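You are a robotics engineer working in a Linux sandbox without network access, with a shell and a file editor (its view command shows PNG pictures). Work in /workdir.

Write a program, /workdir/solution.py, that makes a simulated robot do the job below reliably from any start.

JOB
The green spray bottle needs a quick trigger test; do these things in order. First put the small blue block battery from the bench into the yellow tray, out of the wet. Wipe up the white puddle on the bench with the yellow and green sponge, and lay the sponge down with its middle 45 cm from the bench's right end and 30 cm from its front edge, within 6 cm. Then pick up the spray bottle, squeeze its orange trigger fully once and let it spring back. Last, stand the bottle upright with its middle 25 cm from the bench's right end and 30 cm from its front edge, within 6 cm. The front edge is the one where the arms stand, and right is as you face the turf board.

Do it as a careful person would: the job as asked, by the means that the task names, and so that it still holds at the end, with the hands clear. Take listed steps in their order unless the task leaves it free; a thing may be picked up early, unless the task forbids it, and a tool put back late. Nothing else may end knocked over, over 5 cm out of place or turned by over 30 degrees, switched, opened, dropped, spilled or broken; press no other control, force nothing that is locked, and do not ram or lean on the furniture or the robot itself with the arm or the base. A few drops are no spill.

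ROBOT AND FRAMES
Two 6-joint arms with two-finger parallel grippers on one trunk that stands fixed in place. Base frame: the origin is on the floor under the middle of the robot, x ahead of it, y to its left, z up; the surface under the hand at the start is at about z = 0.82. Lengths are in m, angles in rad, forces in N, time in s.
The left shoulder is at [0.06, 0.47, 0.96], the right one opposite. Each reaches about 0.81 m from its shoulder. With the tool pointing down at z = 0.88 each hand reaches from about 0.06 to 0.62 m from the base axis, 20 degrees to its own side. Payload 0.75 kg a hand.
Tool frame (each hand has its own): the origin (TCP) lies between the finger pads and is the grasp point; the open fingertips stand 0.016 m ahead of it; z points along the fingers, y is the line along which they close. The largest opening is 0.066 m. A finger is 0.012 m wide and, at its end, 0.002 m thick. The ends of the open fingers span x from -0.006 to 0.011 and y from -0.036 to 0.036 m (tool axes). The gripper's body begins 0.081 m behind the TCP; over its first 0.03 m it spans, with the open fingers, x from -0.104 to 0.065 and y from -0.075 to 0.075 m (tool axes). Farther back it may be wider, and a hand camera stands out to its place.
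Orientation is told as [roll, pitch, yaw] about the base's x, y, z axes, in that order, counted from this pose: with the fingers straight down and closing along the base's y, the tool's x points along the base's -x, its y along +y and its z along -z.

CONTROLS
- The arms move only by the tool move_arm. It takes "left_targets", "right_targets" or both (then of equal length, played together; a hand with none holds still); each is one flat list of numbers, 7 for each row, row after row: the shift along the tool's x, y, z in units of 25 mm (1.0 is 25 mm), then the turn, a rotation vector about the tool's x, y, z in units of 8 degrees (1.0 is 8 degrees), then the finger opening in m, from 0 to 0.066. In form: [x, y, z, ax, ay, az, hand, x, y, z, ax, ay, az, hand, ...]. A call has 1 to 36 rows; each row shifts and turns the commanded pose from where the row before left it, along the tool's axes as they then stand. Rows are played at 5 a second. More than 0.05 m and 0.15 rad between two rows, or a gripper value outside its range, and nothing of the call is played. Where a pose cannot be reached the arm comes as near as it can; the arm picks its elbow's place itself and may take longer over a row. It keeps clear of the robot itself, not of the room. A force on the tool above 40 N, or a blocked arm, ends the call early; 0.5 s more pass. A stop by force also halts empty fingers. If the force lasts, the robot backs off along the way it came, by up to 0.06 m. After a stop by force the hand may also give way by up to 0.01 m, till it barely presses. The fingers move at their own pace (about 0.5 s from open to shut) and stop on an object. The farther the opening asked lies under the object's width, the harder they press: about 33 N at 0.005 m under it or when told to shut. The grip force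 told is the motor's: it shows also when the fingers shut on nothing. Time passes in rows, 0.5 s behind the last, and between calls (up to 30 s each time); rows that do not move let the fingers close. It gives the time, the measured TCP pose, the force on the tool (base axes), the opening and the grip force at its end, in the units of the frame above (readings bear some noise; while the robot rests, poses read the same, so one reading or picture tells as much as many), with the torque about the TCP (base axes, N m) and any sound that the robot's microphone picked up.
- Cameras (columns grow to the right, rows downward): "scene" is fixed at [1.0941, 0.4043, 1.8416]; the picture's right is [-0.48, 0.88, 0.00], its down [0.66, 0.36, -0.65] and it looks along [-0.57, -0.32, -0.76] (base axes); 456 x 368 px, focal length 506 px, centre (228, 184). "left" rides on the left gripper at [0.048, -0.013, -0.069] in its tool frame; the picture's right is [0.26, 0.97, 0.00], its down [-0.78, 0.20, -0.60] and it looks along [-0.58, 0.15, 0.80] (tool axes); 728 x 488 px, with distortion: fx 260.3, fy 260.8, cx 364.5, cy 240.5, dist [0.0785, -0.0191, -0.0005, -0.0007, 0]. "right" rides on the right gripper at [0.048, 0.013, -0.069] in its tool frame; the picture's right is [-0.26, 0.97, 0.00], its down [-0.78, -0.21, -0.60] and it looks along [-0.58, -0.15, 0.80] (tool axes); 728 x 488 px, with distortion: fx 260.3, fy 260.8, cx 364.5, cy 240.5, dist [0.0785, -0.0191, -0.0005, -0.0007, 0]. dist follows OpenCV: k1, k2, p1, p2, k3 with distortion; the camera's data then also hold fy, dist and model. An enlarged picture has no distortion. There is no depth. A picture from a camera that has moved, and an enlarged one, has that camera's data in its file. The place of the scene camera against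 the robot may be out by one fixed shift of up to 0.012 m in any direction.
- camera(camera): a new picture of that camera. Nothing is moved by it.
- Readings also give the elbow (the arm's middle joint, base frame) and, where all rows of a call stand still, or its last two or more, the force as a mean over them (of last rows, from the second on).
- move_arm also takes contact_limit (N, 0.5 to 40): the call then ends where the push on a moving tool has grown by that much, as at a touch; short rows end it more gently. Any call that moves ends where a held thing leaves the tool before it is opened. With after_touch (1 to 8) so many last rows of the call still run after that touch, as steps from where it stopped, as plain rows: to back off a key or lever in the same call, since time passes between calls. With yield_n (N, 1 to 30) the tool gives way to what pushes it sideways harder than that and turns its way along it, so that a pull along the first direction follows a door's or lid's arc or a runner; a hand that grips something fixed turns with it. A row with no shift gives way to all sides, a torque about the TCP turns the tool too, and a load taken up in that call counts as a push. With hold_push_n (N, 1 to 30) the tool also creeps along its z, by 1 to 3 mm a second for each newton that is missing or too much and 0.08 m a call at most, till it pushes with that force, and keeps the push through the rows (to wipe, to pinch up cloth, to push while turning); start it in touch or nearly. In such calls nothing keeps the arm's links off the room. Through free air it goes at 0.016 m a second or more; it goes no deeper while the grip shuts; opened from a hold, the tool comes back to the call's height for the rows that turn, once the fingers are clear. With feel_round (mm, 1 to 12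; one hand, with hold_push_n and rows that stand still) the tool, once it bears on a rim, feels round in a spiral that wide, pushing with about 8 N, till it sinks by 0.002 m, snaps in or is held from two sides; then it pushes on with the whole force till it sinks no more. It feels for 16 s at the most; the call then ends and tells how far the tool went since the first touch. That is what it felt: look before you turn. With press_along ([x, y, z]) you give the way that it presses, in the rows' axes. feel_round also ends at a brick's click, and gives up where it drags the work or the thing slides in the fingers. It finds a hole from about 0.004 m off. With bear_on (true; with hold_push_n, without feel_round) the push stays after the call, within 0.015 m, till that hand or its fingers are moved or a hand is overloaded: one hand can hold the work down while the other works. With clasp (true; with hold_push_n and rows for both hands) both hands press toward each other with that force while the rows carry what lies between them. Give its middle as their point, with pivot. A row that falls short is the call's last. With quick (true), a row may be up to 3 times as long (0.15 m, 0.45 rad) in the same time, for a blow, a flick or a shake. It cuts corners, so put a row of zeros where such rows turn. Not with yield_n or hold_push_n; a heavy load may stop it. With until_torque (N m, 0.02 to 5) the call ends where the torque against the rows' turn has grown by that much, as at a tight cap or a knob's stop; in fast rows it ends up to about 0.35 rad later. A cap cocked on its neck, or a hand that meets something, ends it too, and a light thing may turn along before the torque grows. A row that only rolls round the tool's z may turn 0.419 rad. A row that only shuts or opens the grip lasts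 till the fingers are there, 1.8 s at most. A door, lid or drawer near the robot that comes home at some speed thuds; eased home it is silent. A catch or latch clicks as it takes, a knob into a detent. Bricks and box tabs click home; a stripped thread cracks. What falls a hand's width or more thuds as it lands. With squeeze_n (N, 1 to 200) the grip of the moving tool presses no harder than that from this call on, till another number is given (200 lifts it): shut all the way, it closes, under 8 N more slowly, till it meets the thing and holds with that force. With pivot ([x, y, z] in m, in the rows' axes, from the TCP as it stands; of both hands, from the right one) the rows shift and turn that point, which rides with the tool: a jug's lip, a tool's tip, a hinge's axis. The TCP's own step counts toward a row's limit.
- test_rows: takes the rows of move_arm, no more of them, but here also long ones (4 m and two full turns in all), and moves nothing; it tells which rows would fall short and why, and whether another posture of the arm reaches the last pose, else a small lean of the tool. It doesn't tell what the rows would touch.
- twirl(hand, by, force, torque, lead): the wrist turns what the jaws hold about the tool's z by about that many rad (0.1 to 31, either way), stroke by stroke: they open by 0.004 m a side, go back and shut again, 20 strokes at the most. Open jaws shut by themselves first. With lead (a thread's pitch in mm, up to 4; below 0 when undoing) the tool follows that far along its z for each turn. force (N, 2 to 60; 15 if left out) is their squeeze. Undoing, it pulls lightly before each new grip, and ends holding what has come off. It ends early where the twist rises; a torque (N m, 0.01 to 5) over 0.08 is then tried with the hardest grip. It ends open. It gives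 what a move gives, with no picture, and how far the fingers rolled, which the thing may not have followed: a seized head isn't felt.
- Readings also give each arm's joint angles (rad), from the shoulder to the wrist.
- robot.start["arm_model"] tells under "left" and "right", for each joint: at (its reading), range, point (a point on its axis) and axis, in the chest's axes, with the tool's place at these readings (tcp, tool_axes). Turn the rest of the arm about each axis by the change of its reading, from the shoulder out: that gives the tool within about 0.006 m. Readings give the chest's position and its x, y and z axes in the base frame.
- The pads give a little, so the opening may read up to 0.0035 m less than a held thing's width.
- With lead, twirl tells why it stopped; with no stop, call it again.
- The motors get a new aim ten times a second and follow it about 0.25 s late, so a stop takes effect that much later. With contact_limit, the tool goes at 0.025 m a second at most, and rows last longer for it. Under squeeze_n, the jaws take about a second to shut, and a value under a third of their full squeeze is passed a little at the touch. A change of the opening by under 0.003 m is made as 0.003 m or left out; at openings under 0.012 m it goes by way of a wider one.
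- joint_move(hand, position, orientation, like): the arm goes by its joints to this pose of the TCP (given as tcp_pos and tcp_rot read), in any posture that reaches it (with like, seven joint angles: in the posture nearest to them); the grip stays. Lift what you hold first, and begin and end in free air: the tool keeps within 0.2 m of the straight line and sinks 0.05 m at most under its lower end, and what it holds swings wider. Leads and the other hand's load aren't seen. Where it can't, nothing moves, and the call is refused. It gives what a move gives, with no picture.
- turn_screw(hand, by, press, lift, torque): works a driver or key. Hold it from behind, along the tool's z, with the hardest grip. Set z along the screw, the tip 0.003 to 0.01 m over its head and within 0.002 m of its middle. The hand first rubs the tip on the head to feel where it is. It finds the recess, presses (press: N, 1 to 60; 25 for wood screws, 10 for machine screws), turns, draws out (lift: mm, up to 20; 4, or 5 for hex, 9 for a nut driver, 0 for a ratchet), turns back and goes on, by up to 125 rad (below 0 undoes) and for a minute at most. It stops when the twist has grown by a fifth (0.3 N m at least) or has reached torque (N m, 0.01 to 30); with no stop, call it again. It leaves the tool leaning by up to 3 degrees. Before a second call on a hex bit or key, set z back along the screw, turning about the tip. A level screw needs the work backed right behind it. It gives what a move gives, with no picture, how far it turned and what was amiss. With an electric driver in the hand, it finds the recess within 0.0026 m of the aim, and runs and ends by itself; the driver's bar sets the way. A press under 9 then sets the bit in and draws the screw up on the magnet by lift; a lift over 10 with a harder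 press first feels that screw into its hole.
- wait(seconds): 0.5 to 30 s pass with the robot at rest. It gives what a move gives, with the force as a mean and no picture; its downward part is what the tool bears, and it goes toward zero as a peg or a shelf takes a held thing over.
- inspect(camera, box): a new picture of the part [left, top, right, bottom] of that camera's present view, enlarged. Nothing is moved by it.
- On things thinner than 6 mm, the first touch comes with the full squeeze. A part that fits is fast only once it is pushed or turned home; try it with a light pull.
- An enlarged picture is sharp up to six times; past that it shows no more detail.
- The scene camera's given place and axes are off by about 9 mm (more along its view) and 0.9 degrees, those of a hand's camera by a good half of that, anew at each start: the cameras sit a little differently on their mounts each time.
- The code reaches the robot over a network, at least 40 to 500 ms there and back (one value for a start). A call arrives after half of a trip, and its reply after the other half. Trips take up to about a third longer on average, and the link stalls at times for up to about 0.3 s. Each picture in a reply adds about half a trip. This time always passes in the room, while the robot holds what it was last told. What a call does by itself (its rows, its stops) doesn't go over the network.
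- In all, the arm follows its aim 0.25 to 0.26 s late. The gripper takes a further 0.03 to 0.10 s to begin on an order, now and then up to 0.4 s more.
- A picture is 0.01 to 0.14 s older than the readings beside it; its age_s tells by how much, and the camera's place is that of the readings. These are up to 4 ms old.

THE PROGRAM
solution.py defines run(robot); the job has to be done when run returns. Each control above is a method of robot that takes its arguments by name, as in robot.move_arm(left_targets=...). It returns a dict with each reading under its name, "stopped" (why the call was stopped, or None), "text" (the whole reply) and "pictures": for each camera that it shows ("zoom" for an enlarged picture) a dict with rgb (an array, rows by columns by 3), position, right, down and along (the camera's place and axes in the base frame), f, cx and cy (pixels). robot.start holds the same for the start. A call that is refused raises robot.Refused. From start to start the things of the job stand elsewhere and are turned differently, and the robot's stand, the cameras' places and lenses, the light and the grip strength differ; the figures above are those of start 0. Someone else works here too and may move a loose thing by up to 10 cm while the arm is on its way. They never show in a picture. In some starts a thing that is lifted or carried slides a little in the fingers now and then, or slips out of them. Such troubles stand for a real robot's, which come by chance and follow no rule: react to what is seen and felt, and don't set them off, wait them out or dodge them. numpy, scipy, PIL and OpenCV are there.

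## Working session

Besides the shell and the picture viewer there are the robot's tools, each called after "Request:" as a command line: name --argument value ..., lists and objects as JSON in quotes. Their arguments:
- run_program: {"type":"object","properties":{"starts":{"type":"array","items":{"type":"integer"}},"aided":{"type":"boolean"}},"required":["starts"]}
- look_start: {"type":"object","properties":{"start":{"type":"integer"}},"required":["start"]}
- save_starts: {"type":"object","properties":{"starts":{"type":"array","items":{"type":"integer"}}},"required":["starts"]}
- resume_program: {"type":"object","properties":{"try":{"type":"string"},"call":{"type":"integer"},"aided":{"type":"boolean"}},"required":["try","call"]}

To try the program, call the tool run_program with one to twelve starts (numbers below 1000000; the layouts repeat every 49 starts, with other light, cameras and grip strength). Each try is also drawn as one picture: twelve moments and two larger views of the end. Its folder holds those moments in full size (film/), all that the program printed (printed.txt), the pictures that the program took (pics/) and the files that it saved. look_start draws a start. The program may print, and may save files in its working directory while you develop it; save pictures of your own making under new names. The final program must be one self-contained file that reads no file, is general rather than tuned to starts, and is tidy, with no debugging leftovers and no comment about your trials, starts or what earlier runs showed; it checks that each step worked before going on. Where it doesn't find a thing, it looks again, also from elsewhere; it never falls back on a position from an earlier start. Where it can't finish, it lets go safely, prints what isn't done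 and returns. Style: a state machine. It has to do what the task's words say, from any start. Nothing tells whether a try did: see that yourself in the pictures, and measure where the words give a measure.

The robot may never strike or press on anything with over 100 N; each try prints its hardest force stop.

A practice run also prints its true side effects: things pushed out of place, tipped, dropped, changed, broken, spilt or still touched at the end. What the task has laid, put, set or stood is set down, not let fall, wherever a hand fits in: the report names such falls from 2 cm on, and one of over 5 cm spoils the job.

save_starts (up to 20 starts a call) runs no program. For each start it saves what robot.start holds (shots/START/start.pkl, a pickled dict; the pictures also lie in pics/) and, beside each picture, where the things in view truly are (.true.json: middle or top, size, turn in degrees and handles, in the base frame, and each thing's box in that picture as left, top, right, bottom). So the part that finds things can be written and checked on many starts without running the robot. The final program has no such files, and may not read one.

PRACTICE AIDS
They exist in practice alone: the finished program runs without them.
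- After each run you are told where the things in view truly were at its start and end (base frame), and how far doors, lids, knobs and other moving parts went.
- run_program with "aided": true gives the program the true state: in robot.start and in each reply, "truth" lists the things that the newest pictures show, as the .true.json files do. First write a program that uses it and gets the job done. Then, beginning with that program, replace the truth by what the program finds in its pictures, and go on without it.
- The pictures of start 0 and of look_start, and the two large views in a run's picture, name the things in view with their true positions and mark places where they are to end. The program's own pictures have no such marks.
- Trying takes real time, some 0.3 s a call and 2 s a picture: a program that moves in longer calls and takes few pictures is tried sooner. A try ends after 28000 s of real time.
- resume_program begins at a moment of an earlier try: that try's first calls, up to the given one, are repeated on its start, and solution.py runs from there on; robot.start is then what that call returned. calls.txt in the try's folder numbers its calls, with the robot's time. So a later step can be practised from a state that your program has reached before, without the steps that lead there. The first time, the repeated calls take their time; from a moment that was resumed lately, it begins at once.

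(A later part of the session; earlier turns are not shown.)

```bash
cd /workdir; cat src/55_bench.py src/57_grasps.py; cat dev_drop.py; cat harness.py
```

```text
# ---------------------------------------------------------------- the bench

# Where the middles have to end: so far from the bench's front edge and so far from its right end.
GOALS = {'sponge': (0.30, 0.45), 'bottle': (0.30, 0.25)}
TRAY_FLOOR = 0.003
TRAY_WALLS = [('yellow', box(x, y, (0.0, 0.04)) * [side, side, 1]) for side in (1, -1)
              for x, y in (((0.072, 0.075), (-0.06, 0.06)), ((-0.075, 0.075), (0.057, 0.06)))]
TRAY_GRID = level_grid((-0.074, 0.075), (-0.06, 0.061), 0.002, 0.011)


class Bench:
    """What has been seen of the bench: its edges, the things on it, the puddle and the room in the tray."""

    def __init__(self):
        self.things, self.views = {}, []
        self.front = self.right = self.wet = self.tray_room = None
        self.dry = False

    def goal(self, name):
        return np.array([self.front, self.right]) + GOALS[name]

    @property
    def aside(self):
        """The spot at which the bottle is out of the way."""
        return np.array([self.front + 0.17, self.right + 0.11])

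    @property
    def posture(self):
        """The name under which the bottle has been found, or None."""
        return next((name for name in self.things if name in POSTURES), None)

    def missing(self, names):
        return set(names) - set(self.things) - (POSTURES if self.posture else set())

    def off_goal(self, name):
        return float(np.linalg.norm(self.things[name].p[:2] - self.goal(name)))

    def blocks(self, without=()):
        """The obstacles; beyond the strip where the job's things lie, the bench counts as crowded."""
        found = [block(WORLD, (0.74, -1, 0), (1.5, 1, 2))]
        if self.front is None or 'tray' not in self.things:
            found.append(block(WORLD, (0.15, -1, 0), (1.5, 1, BENCH_Z + 0.17)))
        else:
            back = max(self.front + 0.4, self.things.get('battery', WORLD).p[0] + 0.055,
                       *(self.things.get(name, WORLD)(FALLEN_NECK)[0] + 0.035 for name in FALLEN))
            left = self.things['tray'].p[1]
            found = [block(WORLD, (self.front + 0.55, -1, 0), (1.5, 1, 2)),
                     block(WORLD, (back, -1, 0), (1.5, 1, BENCH_Z + 0.135)),
                     block(WORLD, (self.front, left + 0.24, 0), (1.5, 1, BENCH_Z + 0.17))]
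        if not POSTURES & {*self.things, *without}:
            found.append(block(WORLD, (0.15, -0.6, 0), (1.5, 0.08, BENCH_Z + 0.228)))
        for name, pose in self.things.items():
            if name not in without:
                found += blocks_of(TRAY_WALLS if name == 'tray' else KINDS[name].shape, pose)
        return found

    def update(self, things, views):
        """Takes over what a survey has found, and seeks the edges and the puddle as long as they are unknown."""
        if 'tray' in things and 'tray' in self.things:
            turned = things['tray'].yaw - self.things['tray'].yaw
            things['tray'] = things['tray'].moved([0, 0, wrap(turned, np.pi) - turned])
        self.things, self.views = things, views
        if self.front is None:
            grid = level_grid((0.08, 0.45), (-0.3, 0.4), 0.004)
            self.front = wood_begins(*colour_at(views, 'wood', grid, things), grid[:, 0, 0])
        if self.front is not None and self.right is None:
            grid = level_grid((self.front + 0.02, self.front + 0.35), (-0.7, -0.15), 0.004).swapaxes(0, 1)
            self.right = wood_begins(*colour_at(views, 'wood', grid, things), grid[:, 0, 1])
        if self.right is not None and self.wet is None and self.posture:
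            grid = level_grid((self.front + 0.01, self.front + 0.38), (self.right + 0.02, self.right + 0.8), 0.003)
            white, weight = colour_at(views, 'white', grid, things)
            for patch in patches((white > 0.5) & (weight > 0.1), 170)[:1]:
                self.wet = grid[patch]

    def still_wet(self, views):
        """The white points on and close round the puddle's place, or None if the views do not show that place."""
        grid = level_grid(*zip(self.wet.min(axis=0)[:2] - 0.03, self.wet.max(axis=0)[:2] + 0.03), 0.003)
        off = KDTree(self.wet).query(grid)[0]
        white, weight = colour_at(views, 'white', grid, self.things)
        if np.mean(weight[off < 0.005] > 0.1) < 0.9:
            return None
        return grid[sum(patches((white > 0.5) & (weight > 0.1) & (off < 0.025), 6), np.zeros(off.shape, bool))]

    def map_tray(self, views):
        """Notes for each point of the tray's floor how far off the nearest fitting lies."""
        yellow, weight = colour_at(views, 'yellow', self.things['tray'](TRAY_GRID), {})
        taken = (yellow < 0.5) | (weight < 0.05)
        self.tray_room = 0.002 * cv2.distanceTransform((~taken).astype(np.uint8), cv2.DIST_L2, 5)

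    def room_in_tray(self, points):
        """The room at points that are given in the tray's frame."""
        cells = (points[..., 1::-1] - TRAY_GRID[0, 0, 1::-1]) / 0.002
        return sample(self.tray_room, cells)

    def blue_spots(self):
        """Where the survey shows something blue on the job's part of the bench, the likeliest place first."""
        grid = level_grid((self.front, self.front + 0.46), (self.right, self.right + 0.95), 0.004, BENCH_Z + 0.02)
        blue = colour_at(self.views, 'blue', grid, {})[0].astype(np.float32)
        return [grid[patch].mean(axis=0) for patch in patches(cv2.GaussianBlur(blue, (0, 0), 2) > 0.08, 10)[:2]]

    def in_tray(self, pose):
        return bool(np.all(np.abs(self.things['tray'].inverse()(pose.p)[:2]) < [0.066, 0.051]))

    def battery_in_tray(self, views):
        points = self.things['tray'](TRAY_GRID[2:-2, 2:-2]) + 0.009 * UP
        blue, white = (colour_at(views, colour, points, {})[0] for colour in ('blue', 'white'))
        return any((blue[patch] > 0.5).sum() > 15 for patch in patches(blue + white > 0.5, 100))


# ---------------------------------------------------------------- grasps
# A grip is the tool's pose in the frame of the thing that it holds.

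def battery_grips(azimuths):
    """(cost, grip) of the ways to pinch the battery with the fingertips just below its middle."""
    level = KINDS['battery'].handle[2] - FLAT_BATTERY.handle[2]
    for azimuth, swerve, lean, height in product(azimuths, range(-24, 25, 8), range(0, 60, 5), (0.004, 0.008)):
        axes = tool_axes(np.radians(azimuth + swerve), np.radians(lean))
        place = -axes @ [0.0025, 0.0, 0.011]
        place[2] = level + height - (axes @ FINGERTIP)[2]
        skew = np.degrees(battery_sides(axes)[1])
        cost = 0.6 * skew + 0.04 * skew ** 2 + 0.2 * abs(lean - 15) + 0.8 * max(0, lean - 25)
        if skew < 32:
            yield cost + 8000 * (height - 0.004), Pose(place, axes)


def battery_stations(grip):
    """The way in to a grip, with the battery in the camera's sight."""
    return [grip.raised(0.025).backed(0.07), grip.above(0.03)]


def battery_sides(axes):
    """How far apart those sides of the battery are that face the jaws, and by what angle the jaws are off them."""
    corners = KINDS['battery'].shape[0][1]
    edges = corners[[4, 2, 1]] - corners[0]
    lengths = np.linalg.norm(edges, axis=1)
    cosines = np.abs(edges @ axes[:, 1]) / lengths
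    return lengths[np.argmax(cosines)], np.arccos(min(1.0, cosines.max()))


def battery_width(grip):
    """How far the jaws stay apart in a grip."""
    length, skew = battery_sides(grip.R)
    return length / np.cos(skew) + 0.008 * skew


def sponge_entry(azimuth, lean, side):
    """The tool's poses on the way round the sponge, which is as wide as the open jaws.

    Rolled a little, the hand sets one finger against the sponge's side and then swings the other down.
    """
    axes = tool_axes(azimuth, lean)
    across = side * axes[:, 1]

    def entry(roll, out, height):
        rolled = turn(cross(across, UP) * np.radians(roll)) @ axes
        tip = height * UP - across * (OPEN / 2 + out)
        return Pose(tip - rolled @ (FINGERTIP - [0, side * OPEN / 2, 0]), rolled)

    ways_in = ((0.06, 0.06), (0.046, 0.02), (0.038, 0.0), (0.027, 0.0))
    return [entry(8, 0.004, height).backed(back) for height, back in ways_in] + [
        entry(8, -0.003, 0.027), entry(7, -0.005, 0.015), entry(0, -0.005, 0.01)]


def bottle_grips(skews):
    """(cost, grip) of the ways to hold the bottle by the sides of its head, clear of the trigger."""
    for azimuth, skew, lean in product((0, 180), skews, range(-30, 50, 10)):
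        grip = Pose([0.0, 0.0, 0.199], tool_axes(np.radians(azimuth + skew), np.radians(lean))).backed(0.008)
        yield 0.1 * azimuth + 3 * abs(skew) + 0.3 * abs(lean - 30 * np.cos(np.radians(azimuth))), grip


NECK_OPENING = 0.046
TIP_CLEARANCE = 0.003


def neck_grips():
    """(cost, grip) of the ways to pinch the fallen bottle's neck with the fingertips just above the bench."""
    for azimuth, lean, roll in product((0, np.pi), range(-50, 40, 10), range(-20, 21, 10)):
        axes = turn([np.radians(roll), 0.0, 0.0]) @ turn([0.0, np.radians(lean), 0.0]) @ tool_axes(azimuth, 0.0)
        grip = Pose(FALLEN_NECK, axes)
        back = (grip(finger_points(NECK_OPENING))[:, 2].min() - TIP_CLEARANCE) / axes[2, 2]
        if back < 0.0125:
            yield 0.3 * abs(lean) + 2 * max(0, abs(lean) - 30) + abs(roll), grip.backed(back)


# The other hand comes in from the side: one finger before the trigger's tip, one behind the neck.
# It enters a little low, since the collar is nearly as wide as the open jaws allow.
PINCH = Pose([0.016, 0.0, 0.1605], tool_axes(-np.pi / 2, np.pi / 2)).backed(0.004)
PINCH_ENTRY = PINCH.raised(-0.005)
SQUEEZE_LIFT = 0.06


def squared(grip):
    """A grip after the jaws have turned the thing till its sides lie flat on them."""
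    across = grip.R[:, 1]
    nearest = np.argmax(np.abs(across))
    return Pose(grip.p, turn(cross(across, np.sign(across[nearest]) * np.eye(3)[nearest])) @ grip.R)


def load_of(name, grip):
    """Points of a held thing in the tool's frame."""
    return grip.inverse()(points_of(KINDS[name].shape))


def resting(name, pose, level):
    """A pose raised or lowered till the thing's lowest corner is at a level."""
    return pose.raised(level - min(pose(corners)[:, 2].min() for _, corners in KINDS[name].shape))


def strain(hand, pose):
    """The cost of a wrist that is turned away from the line of the arm, and of a pose like one that has failed."""
    repeats = sum(np.linalg.norm(pose.p - other.p) < 0.15 and np.trace(pose.R.T @ other.R) > 2.95
                  for other in hand.mishaps)
    return 4 * wrap(pose.azimuth - hand.linkage.bearing(pose.p)) ** 2 + 20 * repeats


def crowding(bench, pose, opening):
    """The cost of fingertips that come down on the fittings in the tray."""
    if not bench.in_tray(pose):
        return 0.0
    tips = (bench.things['tray'].inverse() * pose)(finger_points(opening))
    return 8000 * max(0.0, 0.005 - bench.room_in_tray(tips[np.argsort(tips[:, 2])[:16]]).min())


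def spots_near(point, reach, step):
    """(cost, x, y) of the spots round a point; each millimetre off it costs one."""
    offsets = np.arange(-reach, reach + step / 2, step)
    return [(1000 * np.hypot(x, y), point[0] + x, point[1] + y)
            for x, y in product(offsets, offsets) if np.hypot(x, y) < reach + 0.001]


def plan_battery(bench, hand, then):
    """The grip for picking the battery up that also serves the step which then(grip) plans, or None."""
    battery, choices = bench.things['battery'], []
    for extra, azimuths, opening in ((0, (0, 180), 0.05), (25, (90, -90), OPEN)):
        options = [(extra + cost + strain(hand, battery * grip) + crowding(bench, battery * grip, opening),
                    [battery * grip, battery * grip.raised(0.03), battery * battery_stations(grip)[0]], grip)
                   for cost, grip in battery_grips(azimuths)]
        choices.append(Planner(hand, bench.blocks(['battery']), opening).best(options, 0.004, then=then))
    return cheapest(choices)


def tray_stations(pose):
    """The way in to a pose in the tray; from the first two poses the camera sees the tray past the battery."""
    return [pose.backed(0.13), pose.above(0.085), pose.raised(0.045)]


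def plan_tray(bench, hand, grip):
    """The tool's pose, in the tray's frame, at which the battery lies among the fittings and the jaws can open."""
    tray, width, options = bench.things['tray'], battery_width(grip), []
    tips = grip(finger_points(width + 0.01))
    footprint = np.vstack([lattice((-0.024, 0.024), (-0.013, 0.013), (0, 0), 0.007), tips[tips[:, 2] < 0.022]])
    spots = level_grid((-0.036, 0.037), (-0.027, 0.028), 0.003, 0.0).reshape(-1, 3)
    lean = np.arccos(-grip.R[2, 2])
    for yaw in np.radians(np.arange(0, 360, 15)):
        room = bench.room_in_tray(spots[:, None] + footprint @ turn_z(yaw).T)
        costs = (5000 * np.maximum(0.007 - room.min(axis=1), 0) + 300 * np.mean(room < 0.002, axis=1)
                 + 200 * np.linalg.norm(spots, axis=1))
        for k, tilt in product(np.argsort(costs)[:40:4], np.radians([0, 10, 20, 30])):
            if tilt < lean + 0.1:
                battery = Pose(spots[k], turn_z(yaw) @ turn(tilt * grip.R[:, 1]))
                pose = resting('battery', battery.shifted(-battery.R @ KINDS['battery'].handle), TRAY_FLOOR) * grip
                options.append((costs[k] + 40 * tilt + 80 * tilt ** 2 + strain(hand, tray * pose),
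                                [tray * station for station in [pose] + tray_stations(pose)], pose))
    planner = Planner(hand, bench.blocks(['battery']), width + 0.01, load_of('battery', grip))
    return planner.best(options, 0.007, 0.018)


def plan_placing(bench, hand, name, grip, spots, turn_cost=lambda yaw: 0.0):
    """The pose in which a held thing is best set down at one of the spots, or None; it is kept out of the wet."""
    options, sink = [], min(0.0, resting(name, WORLD, 0.003).p[2])
    for (cost, x, y), yaw in product(spots, np.radians(np.arange(-180, 180, 15))):
        thing = Pose.on_bench(x, y, yaw).raised(sink)
        tool = thing * grip
        if x > bench.front + 0.06 and y > bench.right + 0.06:
            poses = [tool, tool.raised(0.04), tool.raised(0.02).backed(0.06)]
            options.append((cost + strain(hand, tool) + turn_cost(yaw), poses, thing))
    blocks = bench.blocks([name]) + blocks_of(TRAY, bench.things['tray'])
    if not bench.dry:
        blocks.append(block(WORLD, bench.wet.min(axis=0), bench.wet.max(axis=0)))
    return Planner(hand, blocks, OPEN, load_of(name, grip)).best(options)


def plan_goal(bench, hand, name, grip):
    return plan_placing(bench, hand, name, grip, spots_near(bench.goal(name), 0.03, 0.015))


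def plan_strokes(bench, hand, grip):
    """The sponge's poses along strokes that come in from dry bench and pass over all that is wet, or None."""
    options = []
    for yaw, margin in product(np.radians(np.arange(-180, 180, 10)), (0.02, 0.012, 0.005, -0.002)):
        frame = Pose(bench.wet.mean(axis=0), turn_z(yaw))
        wet = frame.inverse()(bench.wet)[:, :2]
        hull = cv2.convexHull(wet.astype(np.float32))[:, 0]
        inset = np.array([0.045, 0.03]) - margin
        angles = np.radians(np.arange(0, 360, 45))
        loop = []
        for way in np.column_stack([np.cos(angles), np.sin(angles)]):
            corner = inset * np.sign(np.round(way, 3)) * (0.85 if abs(way[0] * way[1]) > 0.1 else 1.0)
            loop.append(way * max(0.004, (hull @ way).max() - corner @ way))
        for first in range(0, 8, 2):
            lead_in = loop[first] + 0.055 * loop[first] / np.linalg.norm(loop[first])
            path = [lead_in] + list(np.roll(loop, 4 - first, axis=0)) + [loop[first - 4], loop[first]]
            poses = [frame * Pose([*point, 0.0], np.eye(3)) for point in path]
            overhang = max(0.0, bench.front + 0.045 - poses[0].p[0])
            cost = 1500 * (0.02 - margin) + 1000 * overhang + 5 * (first % 4 == 0) + strain(hand, frame * grip)
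            options.append((cost, [pose * grip for pose in poses[:9] + [poses[0].raised(0.05)]], poses))
    return Planner(hand, bench.blocks(['sponge']), 0.046, load_of('sponge', grip)).best(options, 0.004, 0.025)


def plan_sponge(bench, hand, then):
    """The entry for picking the sponge up that also serves the steps which then(grip) plans, or None."""
    sponge, options = bench.things['sponge'], []
    for azimuth, lean, side in product((0, np.pi), np.radians(np.arange(15, 45, 5)), (1, -1)):
        entry = sponge_entry(azimuth, lean, side)
        poses = [sponge * pose for pose in entry]
        options.append((60 * abs(lean - np.radians(28)) + strain(hand, poses[0]), poses, entry))
    return Planner(hand, bench.blocks(['sponge']), OPEN).best(options, 0.006, then=lambda entry: then(entry[-1]))


def plan_squeeze(bench, holder, pincher, grip):
    """The pose in which the lifted bottle is held out to the other hand, its nozzle toward the turf, or None."""
    options = []
    reach = Planner(pincher, bench.blocks(['bottle']), OPEN)
    for (cost, x, y), yaw in product(spots_near((0.37, -0.12), 0.06, 0.03), np.radians([20, 10, 30, 0])):
        bottle = Pose.on_bench(x, y, yaw).raised(SQUEEZE_LIFT)
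        if min(reach.room((bottle * PINCH).backed(back)) for back in (0.0, 0.14)) > 0.025:
            cost = 0.2 * cost + 30 * abs(yaw - np.radians(20)) + 1000 * max(0.0, bench.front + 0.09 - x)
            options.append((cost, [bottle * grip, bottle.raised(0.025 - SQUEEZE_LIFT) * grip], bottle))
    return Planner(holder, bench.blocks(['bottle']), 0.024, load_of('bottle', grip)).best(options)


def plan_bottle(bench, hand, then, skews=(0,)):
    """The grip for picking the bottle up that also serves the steps which then(grip) plans, or None."""
    options = []
    for cost, grip in bottle_grips(skews):
        tool = bench.things['bottle'] * grip
        options.append((cost + strain(hand, tool), [tool, tool.raised(0.03), tool.backed(0.07)], grip))
    return Planner(hand, bench.blocks(['bottle']), OPEN).best(options, then=then)


def plan_aside(bench, hand, name, grip):
    """Where the bottle is out of the way, turned so that it can be taken from behind."""
    ahead = hand.linkage.bearing(bench.aside)
    spots = [(0.3 * cost, x, y) for cost, x, y in spots_near(bench.aside, 0.05, 0.025)]
    return plan_placing(bench, hand, name, grip, spots, lambda yaw: 25 * abs(wrap(yaw - ahead)))


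def plan_neck(bench, hand, name, then):
    """The grip on the fallen bottle that also serves the step which then(grip) plans, or None."""
    bottle = bench.things[name]
    options = [(cost + strain(hand, bottle * grip),
                [bottle * grip, bottle * grip.raised(0.03), bottle * battery_stations(grip)[0]], grip)
               for cost, grip in neck_grips()]
    return Planner(hand, bench.blocks([name]), NECK_OPENING).best(options, 0.003, then=then)


def plan_raising(bench, hand, name, grip):
    """The poses through which the fallen bottle turns upright with its foot just over the bench, or None."""
    start, options = bench.things.get(name) or hand.pose * grip.inverse(), []
    for (cost, x, y), swing in product(spots_near(start.p, 0.12, 0.06), np.radians([0, 45, -45, 90, -90])):
        if x > bench.front + 0.09 and y > bench.right + 0.09:
            path = [resting(name, Pose(start.p + share * np.array([x - start.p[0], y - start.p[1], 0.0]),
                                       turn_z(start.yaw + share * swing) @ turn([0.0, -share * FALL, 0.0])),
                            BENCH_Z + 0.02) for share in np.linspace(0, 1, 6)]
            poses = [pose * grip for pose in path]
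            if hand.linkage.smooth(poses):
                options.append((0.2 * cost + 15 * abs(swing),
                                poses[:1:-1] + [poses[-1].raised(-0.02), poses[-1].backed(0.07)], path[1:]))
    return Planner(hand, bench.blocks([name]), NECK_OPENING, load_of(name, grip)).best(options)


def plan_relay(bench, giver, taker, name, grip):
    """Where one hand can lay a thing so that it lies nearer to the other, with room round it."""
    points = level_grid((bench.front + 0.1, bench.front + 0.33), (-0.09, 0.16), 0.03).reshape(-1, 3)
    far = np.linalg.norm((points - taker.linkage.shoulder)[:, :2], axis=1) - 0.6
    cramped = 0.06 - distance(points, bench.blocks([name]))
    spots = zip(500 * np.maximum(far, 0) + 1000 * np.maximum(cramped, 0), *points.T[:2])
    facing = taker.linkage.bearing((0.45, 0.0))
    return plan_placing(bench, giver, name, grip, spots, lambda yaw: 15 * abs(wrap(yaw - facing, np.pi)))


def plan_lookout(bench, hand, point, far):
    """A pose from which a hand's camera sees a point on the bench clear of the fingers and the bottle, or None."""
    point, options = np.array([point[0], point[1], BENCH_Z]), []
    for lean, swerve, scale in product((0, 12, 24, 36), (0, 25, -25, 50, -50), (1.0, 0.9, 1.15, 0.75, 1.3)):
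        axes = tool_axes(hand.linkage.bearing(point) + np.radians(swerve), np.radians(lean))
        camera = point - scale * far * axes @ [-0.24, 0.0, 0.97]
        pose = Pose(camera - axes @ hand.mount.p, axes)
        cost = 0.5 * lean + 0.1 * abs(swerve) + 60 * abs(scale - 1)
        if 'bottle' in bench.things:
            passes = distance(np.linspace(camera, point, 15), blocks_of(BOTTLE, bench.things['bottle'])).min()
            cost += 1000 * max(0.0, 0.045 - passes)
        options.append((cost, [pose], pose))
    return Planner(hand, bench.blocks() + hand.twin.blocks(), OPEN).best(options, 0.025, 0.04)

# ======== practice for the fallen battery: the hand lets it fall at an awkward place first
class Job(Job):
    dropped = False
    def rise(self):
        self.battery_upset = self.robot.start['time'] > 1
        return super().rise()
    def choose(self):
        return self.finish if STOW in self.done else super().choose()
    def stow_battery(self):
        if self.dropped or self.robot.start['time'] > 1: return super().stow_battery()
        self.dropped = True
        b, hand, grip = self.bench, self.left, self.held.grip
        seed = int(1e4 * abs(self.robot.start['left_tcp_pos'][0]) + 1e4 * abs(self.robot.start['right_tcp_pos'][1])); rng = np.random.default_rng(seed)
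        mode = MODES[seed % len(MODES)]
        P = Planner(hand, b.blocks(['battery']) + hand.twin.blocks(), hand.width, load_of('battery', grip))
        for _ in range(3000):
            yaw = rng.uniform(-np.pi, np.pi); R = turn_z(yaw); s = rng.choice([1, -1])
            if mode == 'sponge edge': p = b.things['sponge']([rng.uniform(-.02, .02), s * rng.uniform(.033, .038), .039]); R = turn_z(b.things['sponge'].yaw + rng.choice([1, -1]) * np.pi / 2 + rng.uniform(-.4, .4))
            elif mode == 'sponge top': p = b.things['sponge']([rng.uniform(-.03, .03), s * rng.uniform(0, .02), .045])
            elif mode == 'tray': p = b.things['tray']([rng.uniform(-.04, .04), rng.uniform(-.03, .03), .065])
            elif mode == 'rim': p = b.things['tray']([rng.uniform(-.04, .04), s * rng.uniform(.052, .068), .055])
            else: p = np.array([b.front + rng.uniform(.15, .3), rng.uniform(0, .2), BENCH_Z + .025]); R = R @ turn([s * 1.15, 0, 0])
            pose = Pose(p, R) * grip
            if P.room(pose) > .003: break
        note('DROP', mode, p)
        self.go(hand, pose); hand.grip(OPEN)
        raise Setback('dropped on purpose')
MODES = ['sponge edge', 'tray', 'rim', 'sponge edge', 'roll', 'sponge top', 'tray']

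# ======== development harness
import pickle as _pk, time as _tm
_LOG=[]
np.set_printoptions(suppress=True,linewidth=200)
def note(*a): open('log.txt','a').write(' '.join(str(np.round(x,3 if np.abs(x).max(initial=0)<1 else 1)) if isinstance(x,(np.ndarray,float)) else str(x) for x in a)+'\n')
class _Rec:
    def __init__(s,r): s._r=r; s.start=r.start; s.Refused=r.Refused; s._keep('start',{},r.start)
    def _keep(s,name,kw,rep):
        rep=dict(rep); rep['pictures']={k:{**p,'rgb':cv2.imencode('.png',np.ascontiguousarray(p['rgb']))[1]} for k,p in rep.get('pictures',{}).items()}
        _LOG.append((name,kw,rep))
    def __getattr__(s,name):
        def call(**kw):
            rep=getattr(s._r,name)(**kw); s._keep(name,kw,rep)
            if name!='camera' and name!='inspect':
                h='left' if 'left_targets' in kw or kw.get('hand')=='left' else 'right'
                extra=[l for l in rep['text'].split('\n') if not l.startswith(('left_','right_','time','chest')) and 'joints allow' not in l]
                note(f'  #{len(_LOG)-1}',rep['time'],h[0],len(kw.get(h+'_targets',[]))//7,{k:v for k,v in kw.items() if 'targets' not in k} or '',rep[h+'_tcp_pos'],'F',rep[h+'_ft_force'],'w',rep[h+'_grip_width'],rep[h+'_gripper_force'],extra or '')
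            else: note(f'  #{len(_LOG)-1}',name,kw)
            return rep
        return call
_run=run
def run(robot):
    try: _run(_Rec(robot))
    finally: _pk.dump(_LOG,open('rec.pkl','wb')); note('cpu',_tm.process_time())
def azl(g): return f"az{np.degrees(np.arctan2(-g.R[0,1],g.R[1,1])):.0f} ln{np.degrees(np.arccos(-g.R[2,2])):.0f}"
```

```bash
cd /workdir; cat src/30_vision.py
```

```text
# ---------------------------------------------------------------- pictures

WOOD_RGB = np.array([205.0, 178.0, 140.0], np.float32)


def ramp(value, zero, one):
    return np.clip((value - zero) / (one - zero), 0.0, 1.0)


class View:
    """One picture without distortion, as maps that tell how well each pixel fits each colour."""

    def __init__(self, picture, wood=None):
        rgb = np.ascontiguousarray(picture['rgb'])
        self.height, self.width = rgb.shape[:2]
        self.focal = np.array([picture['f'], picture.get('fy', picture['f'])], float)
        self.centre = np.array([picture['cx'], picture['cy']], float) - 0.5
        self.seen = np.ones(rgb.shape[:2], np.uint8)
        if picture.get('dist') is not None:
            K = np.array([[self.focal[0], 0, self.centre[0]], [0, self.focal[1], self.centre[1]], [0, 0, 1]])
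            maps = cv2.initUndistortRectifyMap(K, np.array(picture['dist'], float), None, K,
                                               (self.width, self.height), cv2.CV_32FC1)
            rgb = cv2.remap(rgb, *maps, cv2.INTER_LINEAR, borderMode=cv2.BORDER_REPLICATE)
            self.seen = cv2.remap(self.seen, *maps, cv2.INTER_NEAREST)
        axes = np.column_stack([picture['right'], picture['down'], picture['along']])
        self.tool = Pose(picture['position'], Rotation.from_matrix(axes).as_matrix())
        self.mount = WORLD
        self.rgb = cv2.GaussianBlur(rgb.astype(np.float32), (0, 0), 0.7)
        self.wood = self._wood_colour(wood)
        self.colour = self._colour_maps()

    @property
    def camera(self):
        return self.tool * self.mount

    def _wood_colour(self, known):
        """The bench's colour in this picture, which sets the white balance."""
        colours = self.rgb[::4, ::4] + 1
        if known is None:
            pixels = np.dstack(np.meshgrid(np.arange(0, self.width, 4), np.arange(0, self.height, 4)))
            x, y = self.on_level(pixels, BENCH_Z)[..., :2].transpose(2, 0, 1)
            tint = np.log(colours / WOOD_RGB)
            like = (x > 0.3) & (x < 0.6) & (y > -0.28) & (y < 0.6) & (np.ptp(tint, axis=2) < 0.3)
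        else:
            tint = np.log(colours / known)
            like = np.ptp(tint, axis=2) < 0.1
        like &= np.abs(tint[..., 1]) < 0.6
        if like.mean() < 0.02:
            return WOOD_RGB if known is None else known
        return np.median(colours[like], axis=0)

    def _colour_maps(self):
        balanced = self.rgb * (WOOD_RGB / self.wood)
        r, g, b = cv2.split(balanced + 8)
        red, blue, light = np.log(r / g), np.log(b / g), balanced.max(axis=2) / WOOD_RGB[0]
        glare = ramp(self.rgb.min(axis=2), 235, 250)
        lit = ramp(light, 0.08, 0.16)
        warm = ramp(blue, -0.36, -0.56) * ramp(red, -0.15, 0.0) * lit
        grey = np.maximum(ramp(blue, -0.17, -0.08) * ramp(red, -0.22, -0.1), glare)
        green = ramp(red, -0.03, -0.3) * ramp(blue, -0.03, -0.15) * lit
        bluish = ramp(blue, 0.06, 0.2) * ramp(red, -0.05, -0.2) * lit
        white, dark = grey * ramp(light, 0.35, 0.6), ramp(light, 0.55, 0.25)
        printed = np.maximum(ramp(blue, -0.17, -0.06), glare)
        case = np.maximum(printed, dark * (1 - warm) * (1 - green))
        return {'green': green,
                'yellow': warm,
                'orange': warm * ramp(red + 0.1 * blue, 0.0, 0.12),
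                'white': white,
                'blue': bluish,
                'case': case,
                'label': 0.6 * case + 0.4 * np.maximum(bluish, white),
                'print': printed,
                'dark': dark,
                'wood': (1 - ramp(np.abs(blue + 0.24), 0.07, 0.13)) * (1 - ramp(np.abs(red - 0.14), 0.06, 0.12))
                * ramp(light, 0.3, 0.45)}

    def pixels(self, points):
        """Where points given in the camera's frame show."""
        return points[..., :2] / np.maximum(points[..., 2:], 0.004) * self.focal + self.centre

    def project(self, points):
        return self.pixels(self.camera.inverse()(points))

    def on_level(self, pixels, z):
        """The points at height z that show at these pixels."""
        flat = (np.asarray(pixels, float) - self.centre) / self.focal
        rays = np.concatenate([flat, np.ones_like(flat[..., :1])], axis=-1) @ self.camera.R.T
        return self.camera.p + rays * ((z - self.camera.p[2]) / np.minimum(rays[..., 2:], -0.02))

    def outlines(self, shape, relative):
        """(colour, corners, pixels) of each part's outline, the farthest part first."""
        found = []
        for colour, corners in shape:
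            points = relative(corners)
            if points[:, 2].max() > 0.01:
                pixels = np.clip(self.pixels(points), -8000, 8000)
                hull = cv2.convexHull(pixels.astype(np.float32), returnPoints=False)[:, 0]
                found.append((-np.linalg.norm(points.mean(axis=0)), colour, corners[hull], pixels[hull]))
        return [part[1:] for part in sorted(found, key=lambda part: part[0])]

    def cover(self, shape, relative, grow=0):
        """Mask of the pixels that a shape covers."""
        mask = np.zeros((self.height, self.width), np.uint8)
        for _, _, pixels in self.outlines(shape, relative):
            fill(mask, pixels, 1)
        return cv2.dilate(mask, np.ones((2 * grow + 1,) * 2, np.uint8)) if grow else mask

    def hide(self, shape, relative, grow):
        self.seen = self.seen & (1 - self.cover(shape, relative, grow))


def fill(image, pixels, value):
    cv2.fillConvexPoly(image, np.round(pixels * 8).astype(np.int32), value, shift=3)


def sample(image, pixels, nearest=False):
    grid = np.ascontiguousarray(np.atleast_3d(pixels).reshape(len(pixels), -1, 2), np.float32)
    values = cv2.remap(image, grid, None, cv2.INTER_NEAREST if nearest else cv2.INTER_LINEAR)
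    return values.reshape(pixels.shape[:-1] + image.shape[2:])


def patches(mask, least):
    """The masks of the connected patches with at least so many cells, the largest first."""
    _, labels, stats, _ = cv2.connectedComponentsWithStats(mask.astype(np.uint8))
    areas = stats[1:, cv2.CC_STAT_AREA]
    return [labels == k + 1 for k in np.argsort(-areas) if areas[k] >= least]


def outline_points(view, shape, relative):
    """Points along the edges at which a shape's colour ends: (colour, points, pixels, outward normals)."""
    parts = view.outlines(shape, relative)
    number = {colour: k + 1 for k, colour in enumerate(dict.fromkeys(colour for colour, _ in shape))}
    labels = np.zeros((view.height, view.width), np.uint8)
    for colour, _, pixels in parts:
        fill(labels, pixels, number[colour])
    for colour, corners, pixels in parts:
        sides = np.roll(pixels, -1, axis=0) - pixels
        lengths = np.linalg.norm(sides, axis=1) + 1e-9
        ends = np.cumsum(lengths)
        along = np.arange(1.0, ends[-1], max(3.0, ends[-1] / 400))
        if not len(along):
            continue
        side = np.searchsorted(ends, along)
        share = 1 - (ends[side] - along) / lengths[side]
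        points = corners[side] + share[:, None] * (np.roll(corners, -1, axis=0) - corners)[side]
        normals = sides[side][:, ::-1] * [1, -1] / lengths[side, None]
        at = view.pixels(relative(points))
        keep = ((sample(labels, at - 1.5 * normals, True) == number[colour])
                & (sample(labels, at + 2.5 * normals, True) != number[colour])
                & (sample(view.seen, at + 3 * normals, True) > 0) & (sample(view.seen, at - 3 * normals, True) > 0))
        if keep.any():
            yield colour, points[keep], at[keep], normals[keep]


def match_edges(view, shape, relative, reach):
    """Seeks each outline point's edge in the picture within reach pixels: points, normals, targets, found."""
    steps = np.arange(-reach - 3, reach + 4)
    matches = []
    for colour, points, at, normals in outline_points(view, shape, relative):
        line = at[:, None] + steps[None, :, None] * normals[:, None]
        profile, seen = sample(view.colour[colour], line), sample(view.seen, line, True)
        n = len(steps) - 6
        drop = sum(profile[:, k:k + n] - profile[:, 6 - k:6 - k + n] for k in range(3)) / 3
        drop = drop * seen[:, :n] * seen[:, 6:]
        best = np.argmax(drop * (1 - 0.3 * np.abs(steps[3:-3]) / reach), axis=1)
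        rough = at + steps[3:-3][best, None] * normals
        across = sample(view.rgb, rough[:, None] + np.arange(-3, 4)[None, :, None] * normals[:, None])
        contrast = (across[:, 0] - across[:, -1])[:, None]
        falls = np.maximum(-(np.diff(across, axis=1) * contrast).sum(axis=2), 0) ** 2 + 1e-9
        offset = falls @ np.arange(-2.5, 3) / falls.sum(axis=1)
        matches.append((points, normals, rough + offset[:, None] * normals, drop[np.arange(len(best)), best] > 0.3))
    if not matches:
        return np.zeros((0, 3)), np.zeros((0, 2)), np.zeros((0, 2)), np.zeros(0, bool)
    return tuple(np.concatenate(column) for column in zip(*matches))


def misses(view, relative, points, normals, targets):
    return ((view.pixels(relative(points)) - targets) * normals).sum(axis=1)


def improve(matches, values, spread, widths):
    """One robust least-squares step for numbers that are expected within spread of zero.

    Each match is (view, edges, which, place): place() makes the shape's pose in that camera's frame
    from the numbers with the indices in which.
    """
    all_slopes, all_misses = [], []
    for view, edges, which, place in matches:
        own = values[which]
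        tried = np.array([misses(view, place(own + nudge), *edges)
                          for nudge in np.vstack([0 * own, 1e-5 * np.eye(len(own))])])
        all_slopes.append(np.zeros((tried.shape[1], len(values))))
        all_slopes[-1][:, which] = (tried[1:] - tried[0]).T / 1e-5
        all_misses.append(tried[0])
    slopes, miss = np.vstack(all_slopes), np.concatenate(all_misses)
    step = np.zeros(len(values))
    for width in widths:
        weights = 0.3 / (1 + ((miss + slopes @ step) / max(width, 1.0)) ** 2) ** 2 / max(1.0, widths[-1]) ** 2
        normal = slopes.T @ (slopes * weights[:, None]) + np.diag(spread ** -2)
        step = -np.linalg.solve(normal, slopes.T @ (weights * miss) + values / spread ** 2)
    return values + step


Fit = namedtuple('Fit', 'values share edges')


def fit_edges(view, shape, place, spread, reaches=(20, 14, 10, 6, 4, 4)):
    """Fits the numbers of place() so that a shape's outline lies on the picture's edges.

    Gives the numbers, the share of the visible outline that then lies on edges, and those edges.
    """
    values = np.zeros(len(spread))
    for reach in reaches:
        *edges, found = match_edges(view, shape, place(values), reach)
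        values = improve([(view, [column[found] for column in edges], np.arange(len(values)), place)],
                         values, np.array(spread), reach * np.array([0.6, 0.4, 0.25, 0.25]))
    *edges, found = match_edges(view, shape, place(values), 4)
    good = found & (np.abs(misses(view, place(values), *edges)) < 2.5)
    return Fit(values, float(good.sum() / max(len(good), 1)), [column[good] for column in edges])


def overlap(view, shape, relative):
    """How well the picture has a shape's colours where the shape would show, and how much of it is in view.

    Of a shape that is very near, a sixth of the picture counts as all.
    """
    parts = view.outlines(shape, relative)
    labels = np.zeros((view.height, view.width), np.uint8)
    for k, (_, _, pixels) in enumerate(parts):
        fill(labels, pixels, k + 1)
    shown = labels * view.seen
    if shown.sum() == 0:
        return 0.0, 0.0
    area = max(np.count_nonzero(labels), max(cv2.contourArea(pixels.astype(np.float32)) for _, _, pixels in parts))
    agree = sum(view.colour[colour][shown == k + 1].sum() for k, (colour, _, _) in enumerate(parts))
    count = np.count_nonzero(shown)
    return float(agree / count), min(1.0, count / min(area, labels.size / 6))


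def slide(view, shape, poses, anchor, radius):
    """Slides each pose's outline over the picture, by up to radius at the anchor point.

    Gives (score, pose, the pixel to which the anchor went) for each, the best first.
    """
    relative = view.camera.inverse()
    depth = relative(anchor)[2]
    placed = [view.outlines(shape, relative * pose) for pose in poses]
    if depth < 0.03 or not all(placed):
        return []
    middle = view.project(anchor)
    pixels = np.vstack([part[2] for parts in placed for part in parts])
    low, high = np.maximum(pixels.min(axis=0), middle - 400), np.minimum(pixels.max(axis=0), middle + 400)
    scale = min(1.0, 80 / (high - low).max())
    margin = int(min(radius / depth, 1.0) * view.focal[0] * scale) + 1
    size = np.ceil((high - low) * scale).astype(int) + 1
    crop = np.array([[scale, 0, margin - low[0] * scale], [0, scale, margin - low[1] * scale]])
    votes = {colour: cv2.warpAffine((2 * view.colour[colour] - 1) * view.seen * (3 if colour == 'orange' else 1),
                                    crop, tuple(size + 2 * margin))
             for colour in dict(shape)}
    found = []
    for pose, parts in zip(poses, placed):
        labels = np.zeros(size[::-1], np.uint8)
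        for colour, _, outline in parts:
            fill(labels, (outline - low) * scale, list(votes).index(colour) + 1)
        score = sum(cv2.matchTemplate(vote, (labels == k + 1).astype(np.float32), cv2.TM_CCORR)
                    for k, vote in enumerate(votes.values()))
        _, best, _, at = cv2.minMaxLoc(score)
        if best > 0:
            found.append((best, pose, middle + (np.array(at) - margin) / scale))
    return sorted(found, key=lambda item: -item[0])


def search_bench(view, shape, spot, radius, yaws):
    """The two poses on the bench near a spot at which a shape best covers its colours."""
    level = BENCH_Z + 0.7 * max(corners[:, 2].max() for _, corners in shape)
    chosen = []
    for _, pose, pixel in slide(view, shape, [Pose.on_bench(spot[0], spot[1], yaw) for yaw in yaws],
                                np.array([spot[0], spot[1], level]), radius):
        if len(chosen) < 2 and all(abs(wrap(pose.yaw - other.yaw)) > 0.6 for other in chosen):
            chosen.append(Pose.on_bench(*view.on_level(pixel, level)[:2], pose.yaw))
    return chosen


# The pose of a thing on the bench in one view, and what that tells about the height and tilt of the hand.
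Sighting = namedtuple('Sighting', 'view pose correction edges score')


def sight(view, name, guesses, tilt):
    """The best fit of a thing on the bench near one of the guesses, or None; tilt is the doubt in the hand's."""
    shape, best = KINDS[name].shape, None
    for pose in guesses:
        def place(values, pose=pose):
            return (nudged(view.tool, np.r_[0, 0, values[3:], 0]) * view.mount).inverse() * pose.moved(values)

        fit = fit_edges(view, shape, place, [0.02, 0.02, 0.3, 0.005, tilt, tilt])
        agree, shown = overlap(view, shape, place(fit.values))
        score = fit.share ** 2 * agree * np.sqrt(shown * len(fit.edges[0]))
        # The bottle's white head shows no outline against the white wall.
        least = 0.4 if name == 'bottle' and agree > 0.85 else 0.55
        if (fit.share > least and agree > 0.55 and shown > 0.25 and len(fit.edges[0]) > 10
                and abs(fit.values[3]) < 0.02 and (best is None or score > best.score)):
            best = Sighting(view, pose.moved(fit.values), np.r_[0, 0, fit.values[3:], 0], fit.edges, score)
    return best


def sightings(view, name, tilt):
    """Every place in a view at which a patch of a thing's colour fits that thing, the best first."""
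    kind, found = KINDS[name], []
    mask = cv2.morphologyEx((view.colour[kind.colour] > 0.5).astype(np.uint8) & view.seen, cv2.MORPH_CLOSE,
                            np.ones((5, 5), np.uint8))
    _, _, stats, middles = cv2.connectedComponentsWithStats(mask)
    for area, middle in zip(stats[1:, cv2.CC_STAT_AREA], middles[1:]):
        spot = view.on_level(middle, BENCH_Z + kind.height)
        size = np.sqrt(area) * view.camera.inverse()(spot)[2] / view.focal[0]
        if area > 12 and 0.35 < size / kind.size < 2.2 and 0.12 < spot[0] < 0.8 and -0.6 < spot[1] < 0.65:
            guesses = search_bench(view, kind.shape, spot, 0.7 * kind.size, np.arange(0, kind.period, np.pi / 12))
            found.append(sight(view, name, guesses, tilt))
    return sorted(filter(None, found), key=lambda sighting: -sighting.score)


def strength(group):
    return sum(sighting.score for sighting in group)


def agreeing(found, period):
    """The strongest group of sightings that show a thing at one place and turn, the best first."""
    found = sorted(found, key=lambda sighting: -sighting.score)
    groups = [[lead] + [other for other in found if other.view is not lead.view
                        and np.linalg.norm(other.pose.p - lead.pose.p) < 0.06
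                        and abs(wrap(other.pose.yaw - lead.pose.yaw, period)) < 0.35] for lead in found]
    return max(groups, key=strength, default=[])


def credible(found):
    """Of each thing's sightings, the group that can be believed; the bottle has one posture only."""
    groups = {name: agreeing(found[name], KINDS[name].period) for name in found}
    surplus = {name: strength(group) - KINDS[name].doubtful for name, group in groups.items()}
    unlikely = sorted(POSTURES, key=surplus.get)[:-1]
    return {name: group for name, group in groups.items() if surplus[name] > 0 and name not in unlikely}


def adjust(views, groups, tilt):
    """Fits the errors of both hands and the poses of the things to all sightings at once.

    views holds each hand's views and groups each thing's sightings. The views are corrected;
    the result is each hand's error and each thing's pose.
    """
    spread, matches = [], []

    def unknowns(*spreads):
        spread.extend(spreads)
        return list(range(len(spread) - len(spreads), len(spread)))

    of_hand = {hand: unknowns(0.004, 0.004, 0.006, tilt, tilt, tilt) for hand in views}
    of_view = {view: of_hand[hand] + unknowns(0.002, 0.002, 0.003, 0.012, 0.012, 0.012)
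               for hand in views for view in views[hand]}
    of_thing = {name: unknowns(0.05, 0.05, 0.3) for name in groups}
    for name, group in groups.items():
        lead = group[0].pose
        for view, pose, _, edges, _ in group:
            twin = lead.moved([0, 0, pose.yaw - lead.yaw - wrap(pose.yaw - lead.yaw, KINDS[name].period)])

            def place(values, view=view, twin=twin):
                return (nudged(view.tool, values[:6] + values[6:12]) * view.mount).inverse() * twin.moved(values[12:])

            matches.append((view, edges, of_view[view] + of_thing[name], place))
    values = np.zeros(len(spread))
    for width in (40, 15, 6, 3, 2) if matches else ():
        values = improve(matches, values, np.array(spread), [width] * 2)
    for view, which in of_view.items():
        view.tool = nudged(view.tool, values[which[:6]] + values[which[6:]])
    return ({hand: values[which] for hand, which in of_hand.items()},
            {name: groups[name][0].pose.moved(values[which]) for name, which in of_thing.items()})


def fit_free(view, shape, guess, middle, radius):
    """Fits a shape in all six ways near a guess, turning it about its point middle: the pose and the edges' share."""
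    anchors, fits = [guess(middle)], []
    depth = view.camera.inverse()(anchors[0])[2]
    for _, _, pixel in slide(view, shape, [guess], anchors[0], radius):
        anchors.append(view.camera(np.append((pixel - view.centre) / view.focal, 1) * depth))
    for anchor in anchors:
        def pose(values, anchor=anchor):
            return nudged(Pose(anchor, guess.R), values) * Pose(-np.array(middle), np.eye(3))

        fit = fit_edges(view, shape, lambda values: view.camera.inverse() * pose(values), [0.008] * 3 + [0.06] * 3)
        fits.append((pose(fit.values), fit.share))
    return max(fits, key=lambda fit: fit[1])


def blue_middle(views, spot):
    """The point near a spot at which the sight lines to a blue patch cross, or None."""
    offs, eyes = [], []
    for view in views:
        near = view.cover([('blue', box(*[(-0.05, 0.05)] * 3))], view.camera.inverse() * WORLD.shifted(spot))
        blue = (view.colour['blue'] > 0.4).astype(np.uint8) & view.seen & near
        for patch in patches(cv2.dilate(blue, np.ones((15, 15), np.uint8)), 600)[:1]:
            ray = view.on_level(np.argwhere(patch).mean(axis=0)[::-1], BENCH_Z) - view.camera.p
            offs.append(np.eye(3) - np.outer(ray, ray) / (ray @ ray))
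            eyes.append(offs[-1] @ view.camera.p)
    return np.linalg.solve(sum(offs), sum(eyes)) if len(offs) > 1 else None


def face_votes(view):
    """For each pixel, how well it would fit the battery's upper faces, and its sides, which mirror what is near."""
    upper = 2 * np.maximum(view.colour['blue'], 0.8 * view.colour['white']) - 1
    side = np.maximum(upper, 1.3 * view.colour['case'] - 1)
    return cv2.GaussianBlur((np.dstack([upper, side]) * view.seen[..., None]).astype(np.float32), (0, 0), 1.5)


def face_score(view, votes, middles, turns):
    """For each pose of the battery, the votes that its visible faces cover."""
    half, total = CELL.max(axis=0), 0.0
    spread = np.array(list(product(np.linspace(-0.85, 0.85, 7), repeat=2)))
    for k in range(3):
        normals = turns[..., k] * np.sign(((view.camera.p - middles) * turns[..., k]).sum(axis=1, keepdims=True))
        centres = middles + half[k] * normals
        points = centres[:, None] + spread @ np.delete(turns * half, k, axis=2).transpose(0, 2, 1)
        upper, side = sample(votes, view.project(points)).mean(axis=1).T
        sight_line = view.camera.p - centres
        area = np.maximum((sight_line * normals).sum(axis=1), 0) / np.linalg.norm(sight_line, axis=1) ** 3
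        upward = ramp(normals[:, 2], 0.3, 0.6) if k else 0.0
        total += area * 4 * np.delete(half, k).prod() * (side + upward * (upper - side))
    return total


def fit_tumbled(views, spot):
    """The pose of the battery's middle, however it lies, by a random search in close views; or None."""
    middle, random = blue_middle(views, spot), np.random.default_rng(0)
    if middle is None:
        return None
    votes = [face_votes(view) for view in views]
    middles, turns = np.tile(middle - 0.005 * UP, (30, 1)), np.tile(np.eye(3), (30, 1, 1))
    for step in np.r_[8, np.geomspace(1, 0.06, 24)]:
        nudges = random.normal(size=(30, 60, 6)) * random.uniform(size=(30, 60, 1))
        nudges[:, 0] = 0
        middles = (middles[:, None] + 0.006 * min(step, 1) * nudges[..., :3]).reshape(-1, 3)
        turns = Rotation.from_rotvec(0.4 * step * nudges[..., 3:].reshape(-1, 3)).as_matrix() @ turns.repeat(60, axis=0)
        sunk = np.maximum(BENCH_Z - 0.004 - middles[:, 2] + np.abs(turns[:, 2]) @ CELL.max(axis=0), 0)
        scores = sum(face_score(view, vote, middles, turns) for view, vote in zip(views, votes)) - 2 * sunk
        best = scores.reshape(30, 60).argmax(axis=1) + 60 * np.arange(30)
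        middles, turns, scores = middles[best], turns[best], scores[best]
    k = np.argmax(scores)
    note('tumbled', middle, middles[k], turns[k][2], scores[k])
    return Pose(middles[k], turns[k]) if scores[k] > 0.015 else None


def colour_at(views, colour, points, things):
    """How well points have a colour, as the views show that see them past the things, and how well they are seen."""
    total, weight = np.zeros(points.shape[:-1]), np.zeros(points.shape[:-1])
    for view in views:
        clear = view.seen
        for name, pose in things.items():
            clear = clear & (1 - view.cover(KINDS[name].shape, view.camera.inverse() * pose, 5))
        local = view.camera.inverse()(points)
        pixels = np.clip(view.pixels(local), -1e4, 1e4)
        steepness = (view.camera.p[2] - points[..., 2]) / np.linalg.norm(local, axis=-1)
        sharpness = sample(clear, pixels, True) * (local[..., 2] > 0.03) * np.clip(steepness, 0, 1) ** 3
        total += sharpness * sample(view.colour[colour], pixels)
        weight += sharpness
    return total / (weight + 1e-9), weight


def level_grid(x, y, step, z=BENCH_Z):
    xs, ys = np.meshgrid(np.arange(*x, step), np.arange(*y, step), indexing='ij')
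    return np.dstack([xs, ys, np.full_like(xs, z)])


def wood_begins(wood, weight, places):
    """The place along the first axis at which the bench's wood begins, or None."""
    seen = weight > 0.1
    profile = ((2 * wood - 1) * seen).sum(axis=1) / (seen.sum(axis=1) + 5)
    steps = np.correlate(profile, np.repeat([-1.0, 1.0], 8) / 16, 'valid')
    best = int(np.argmax(steps))
    return float(places[best + 7:best + 9].mean()) if steps[best] > 0.55 else None
```

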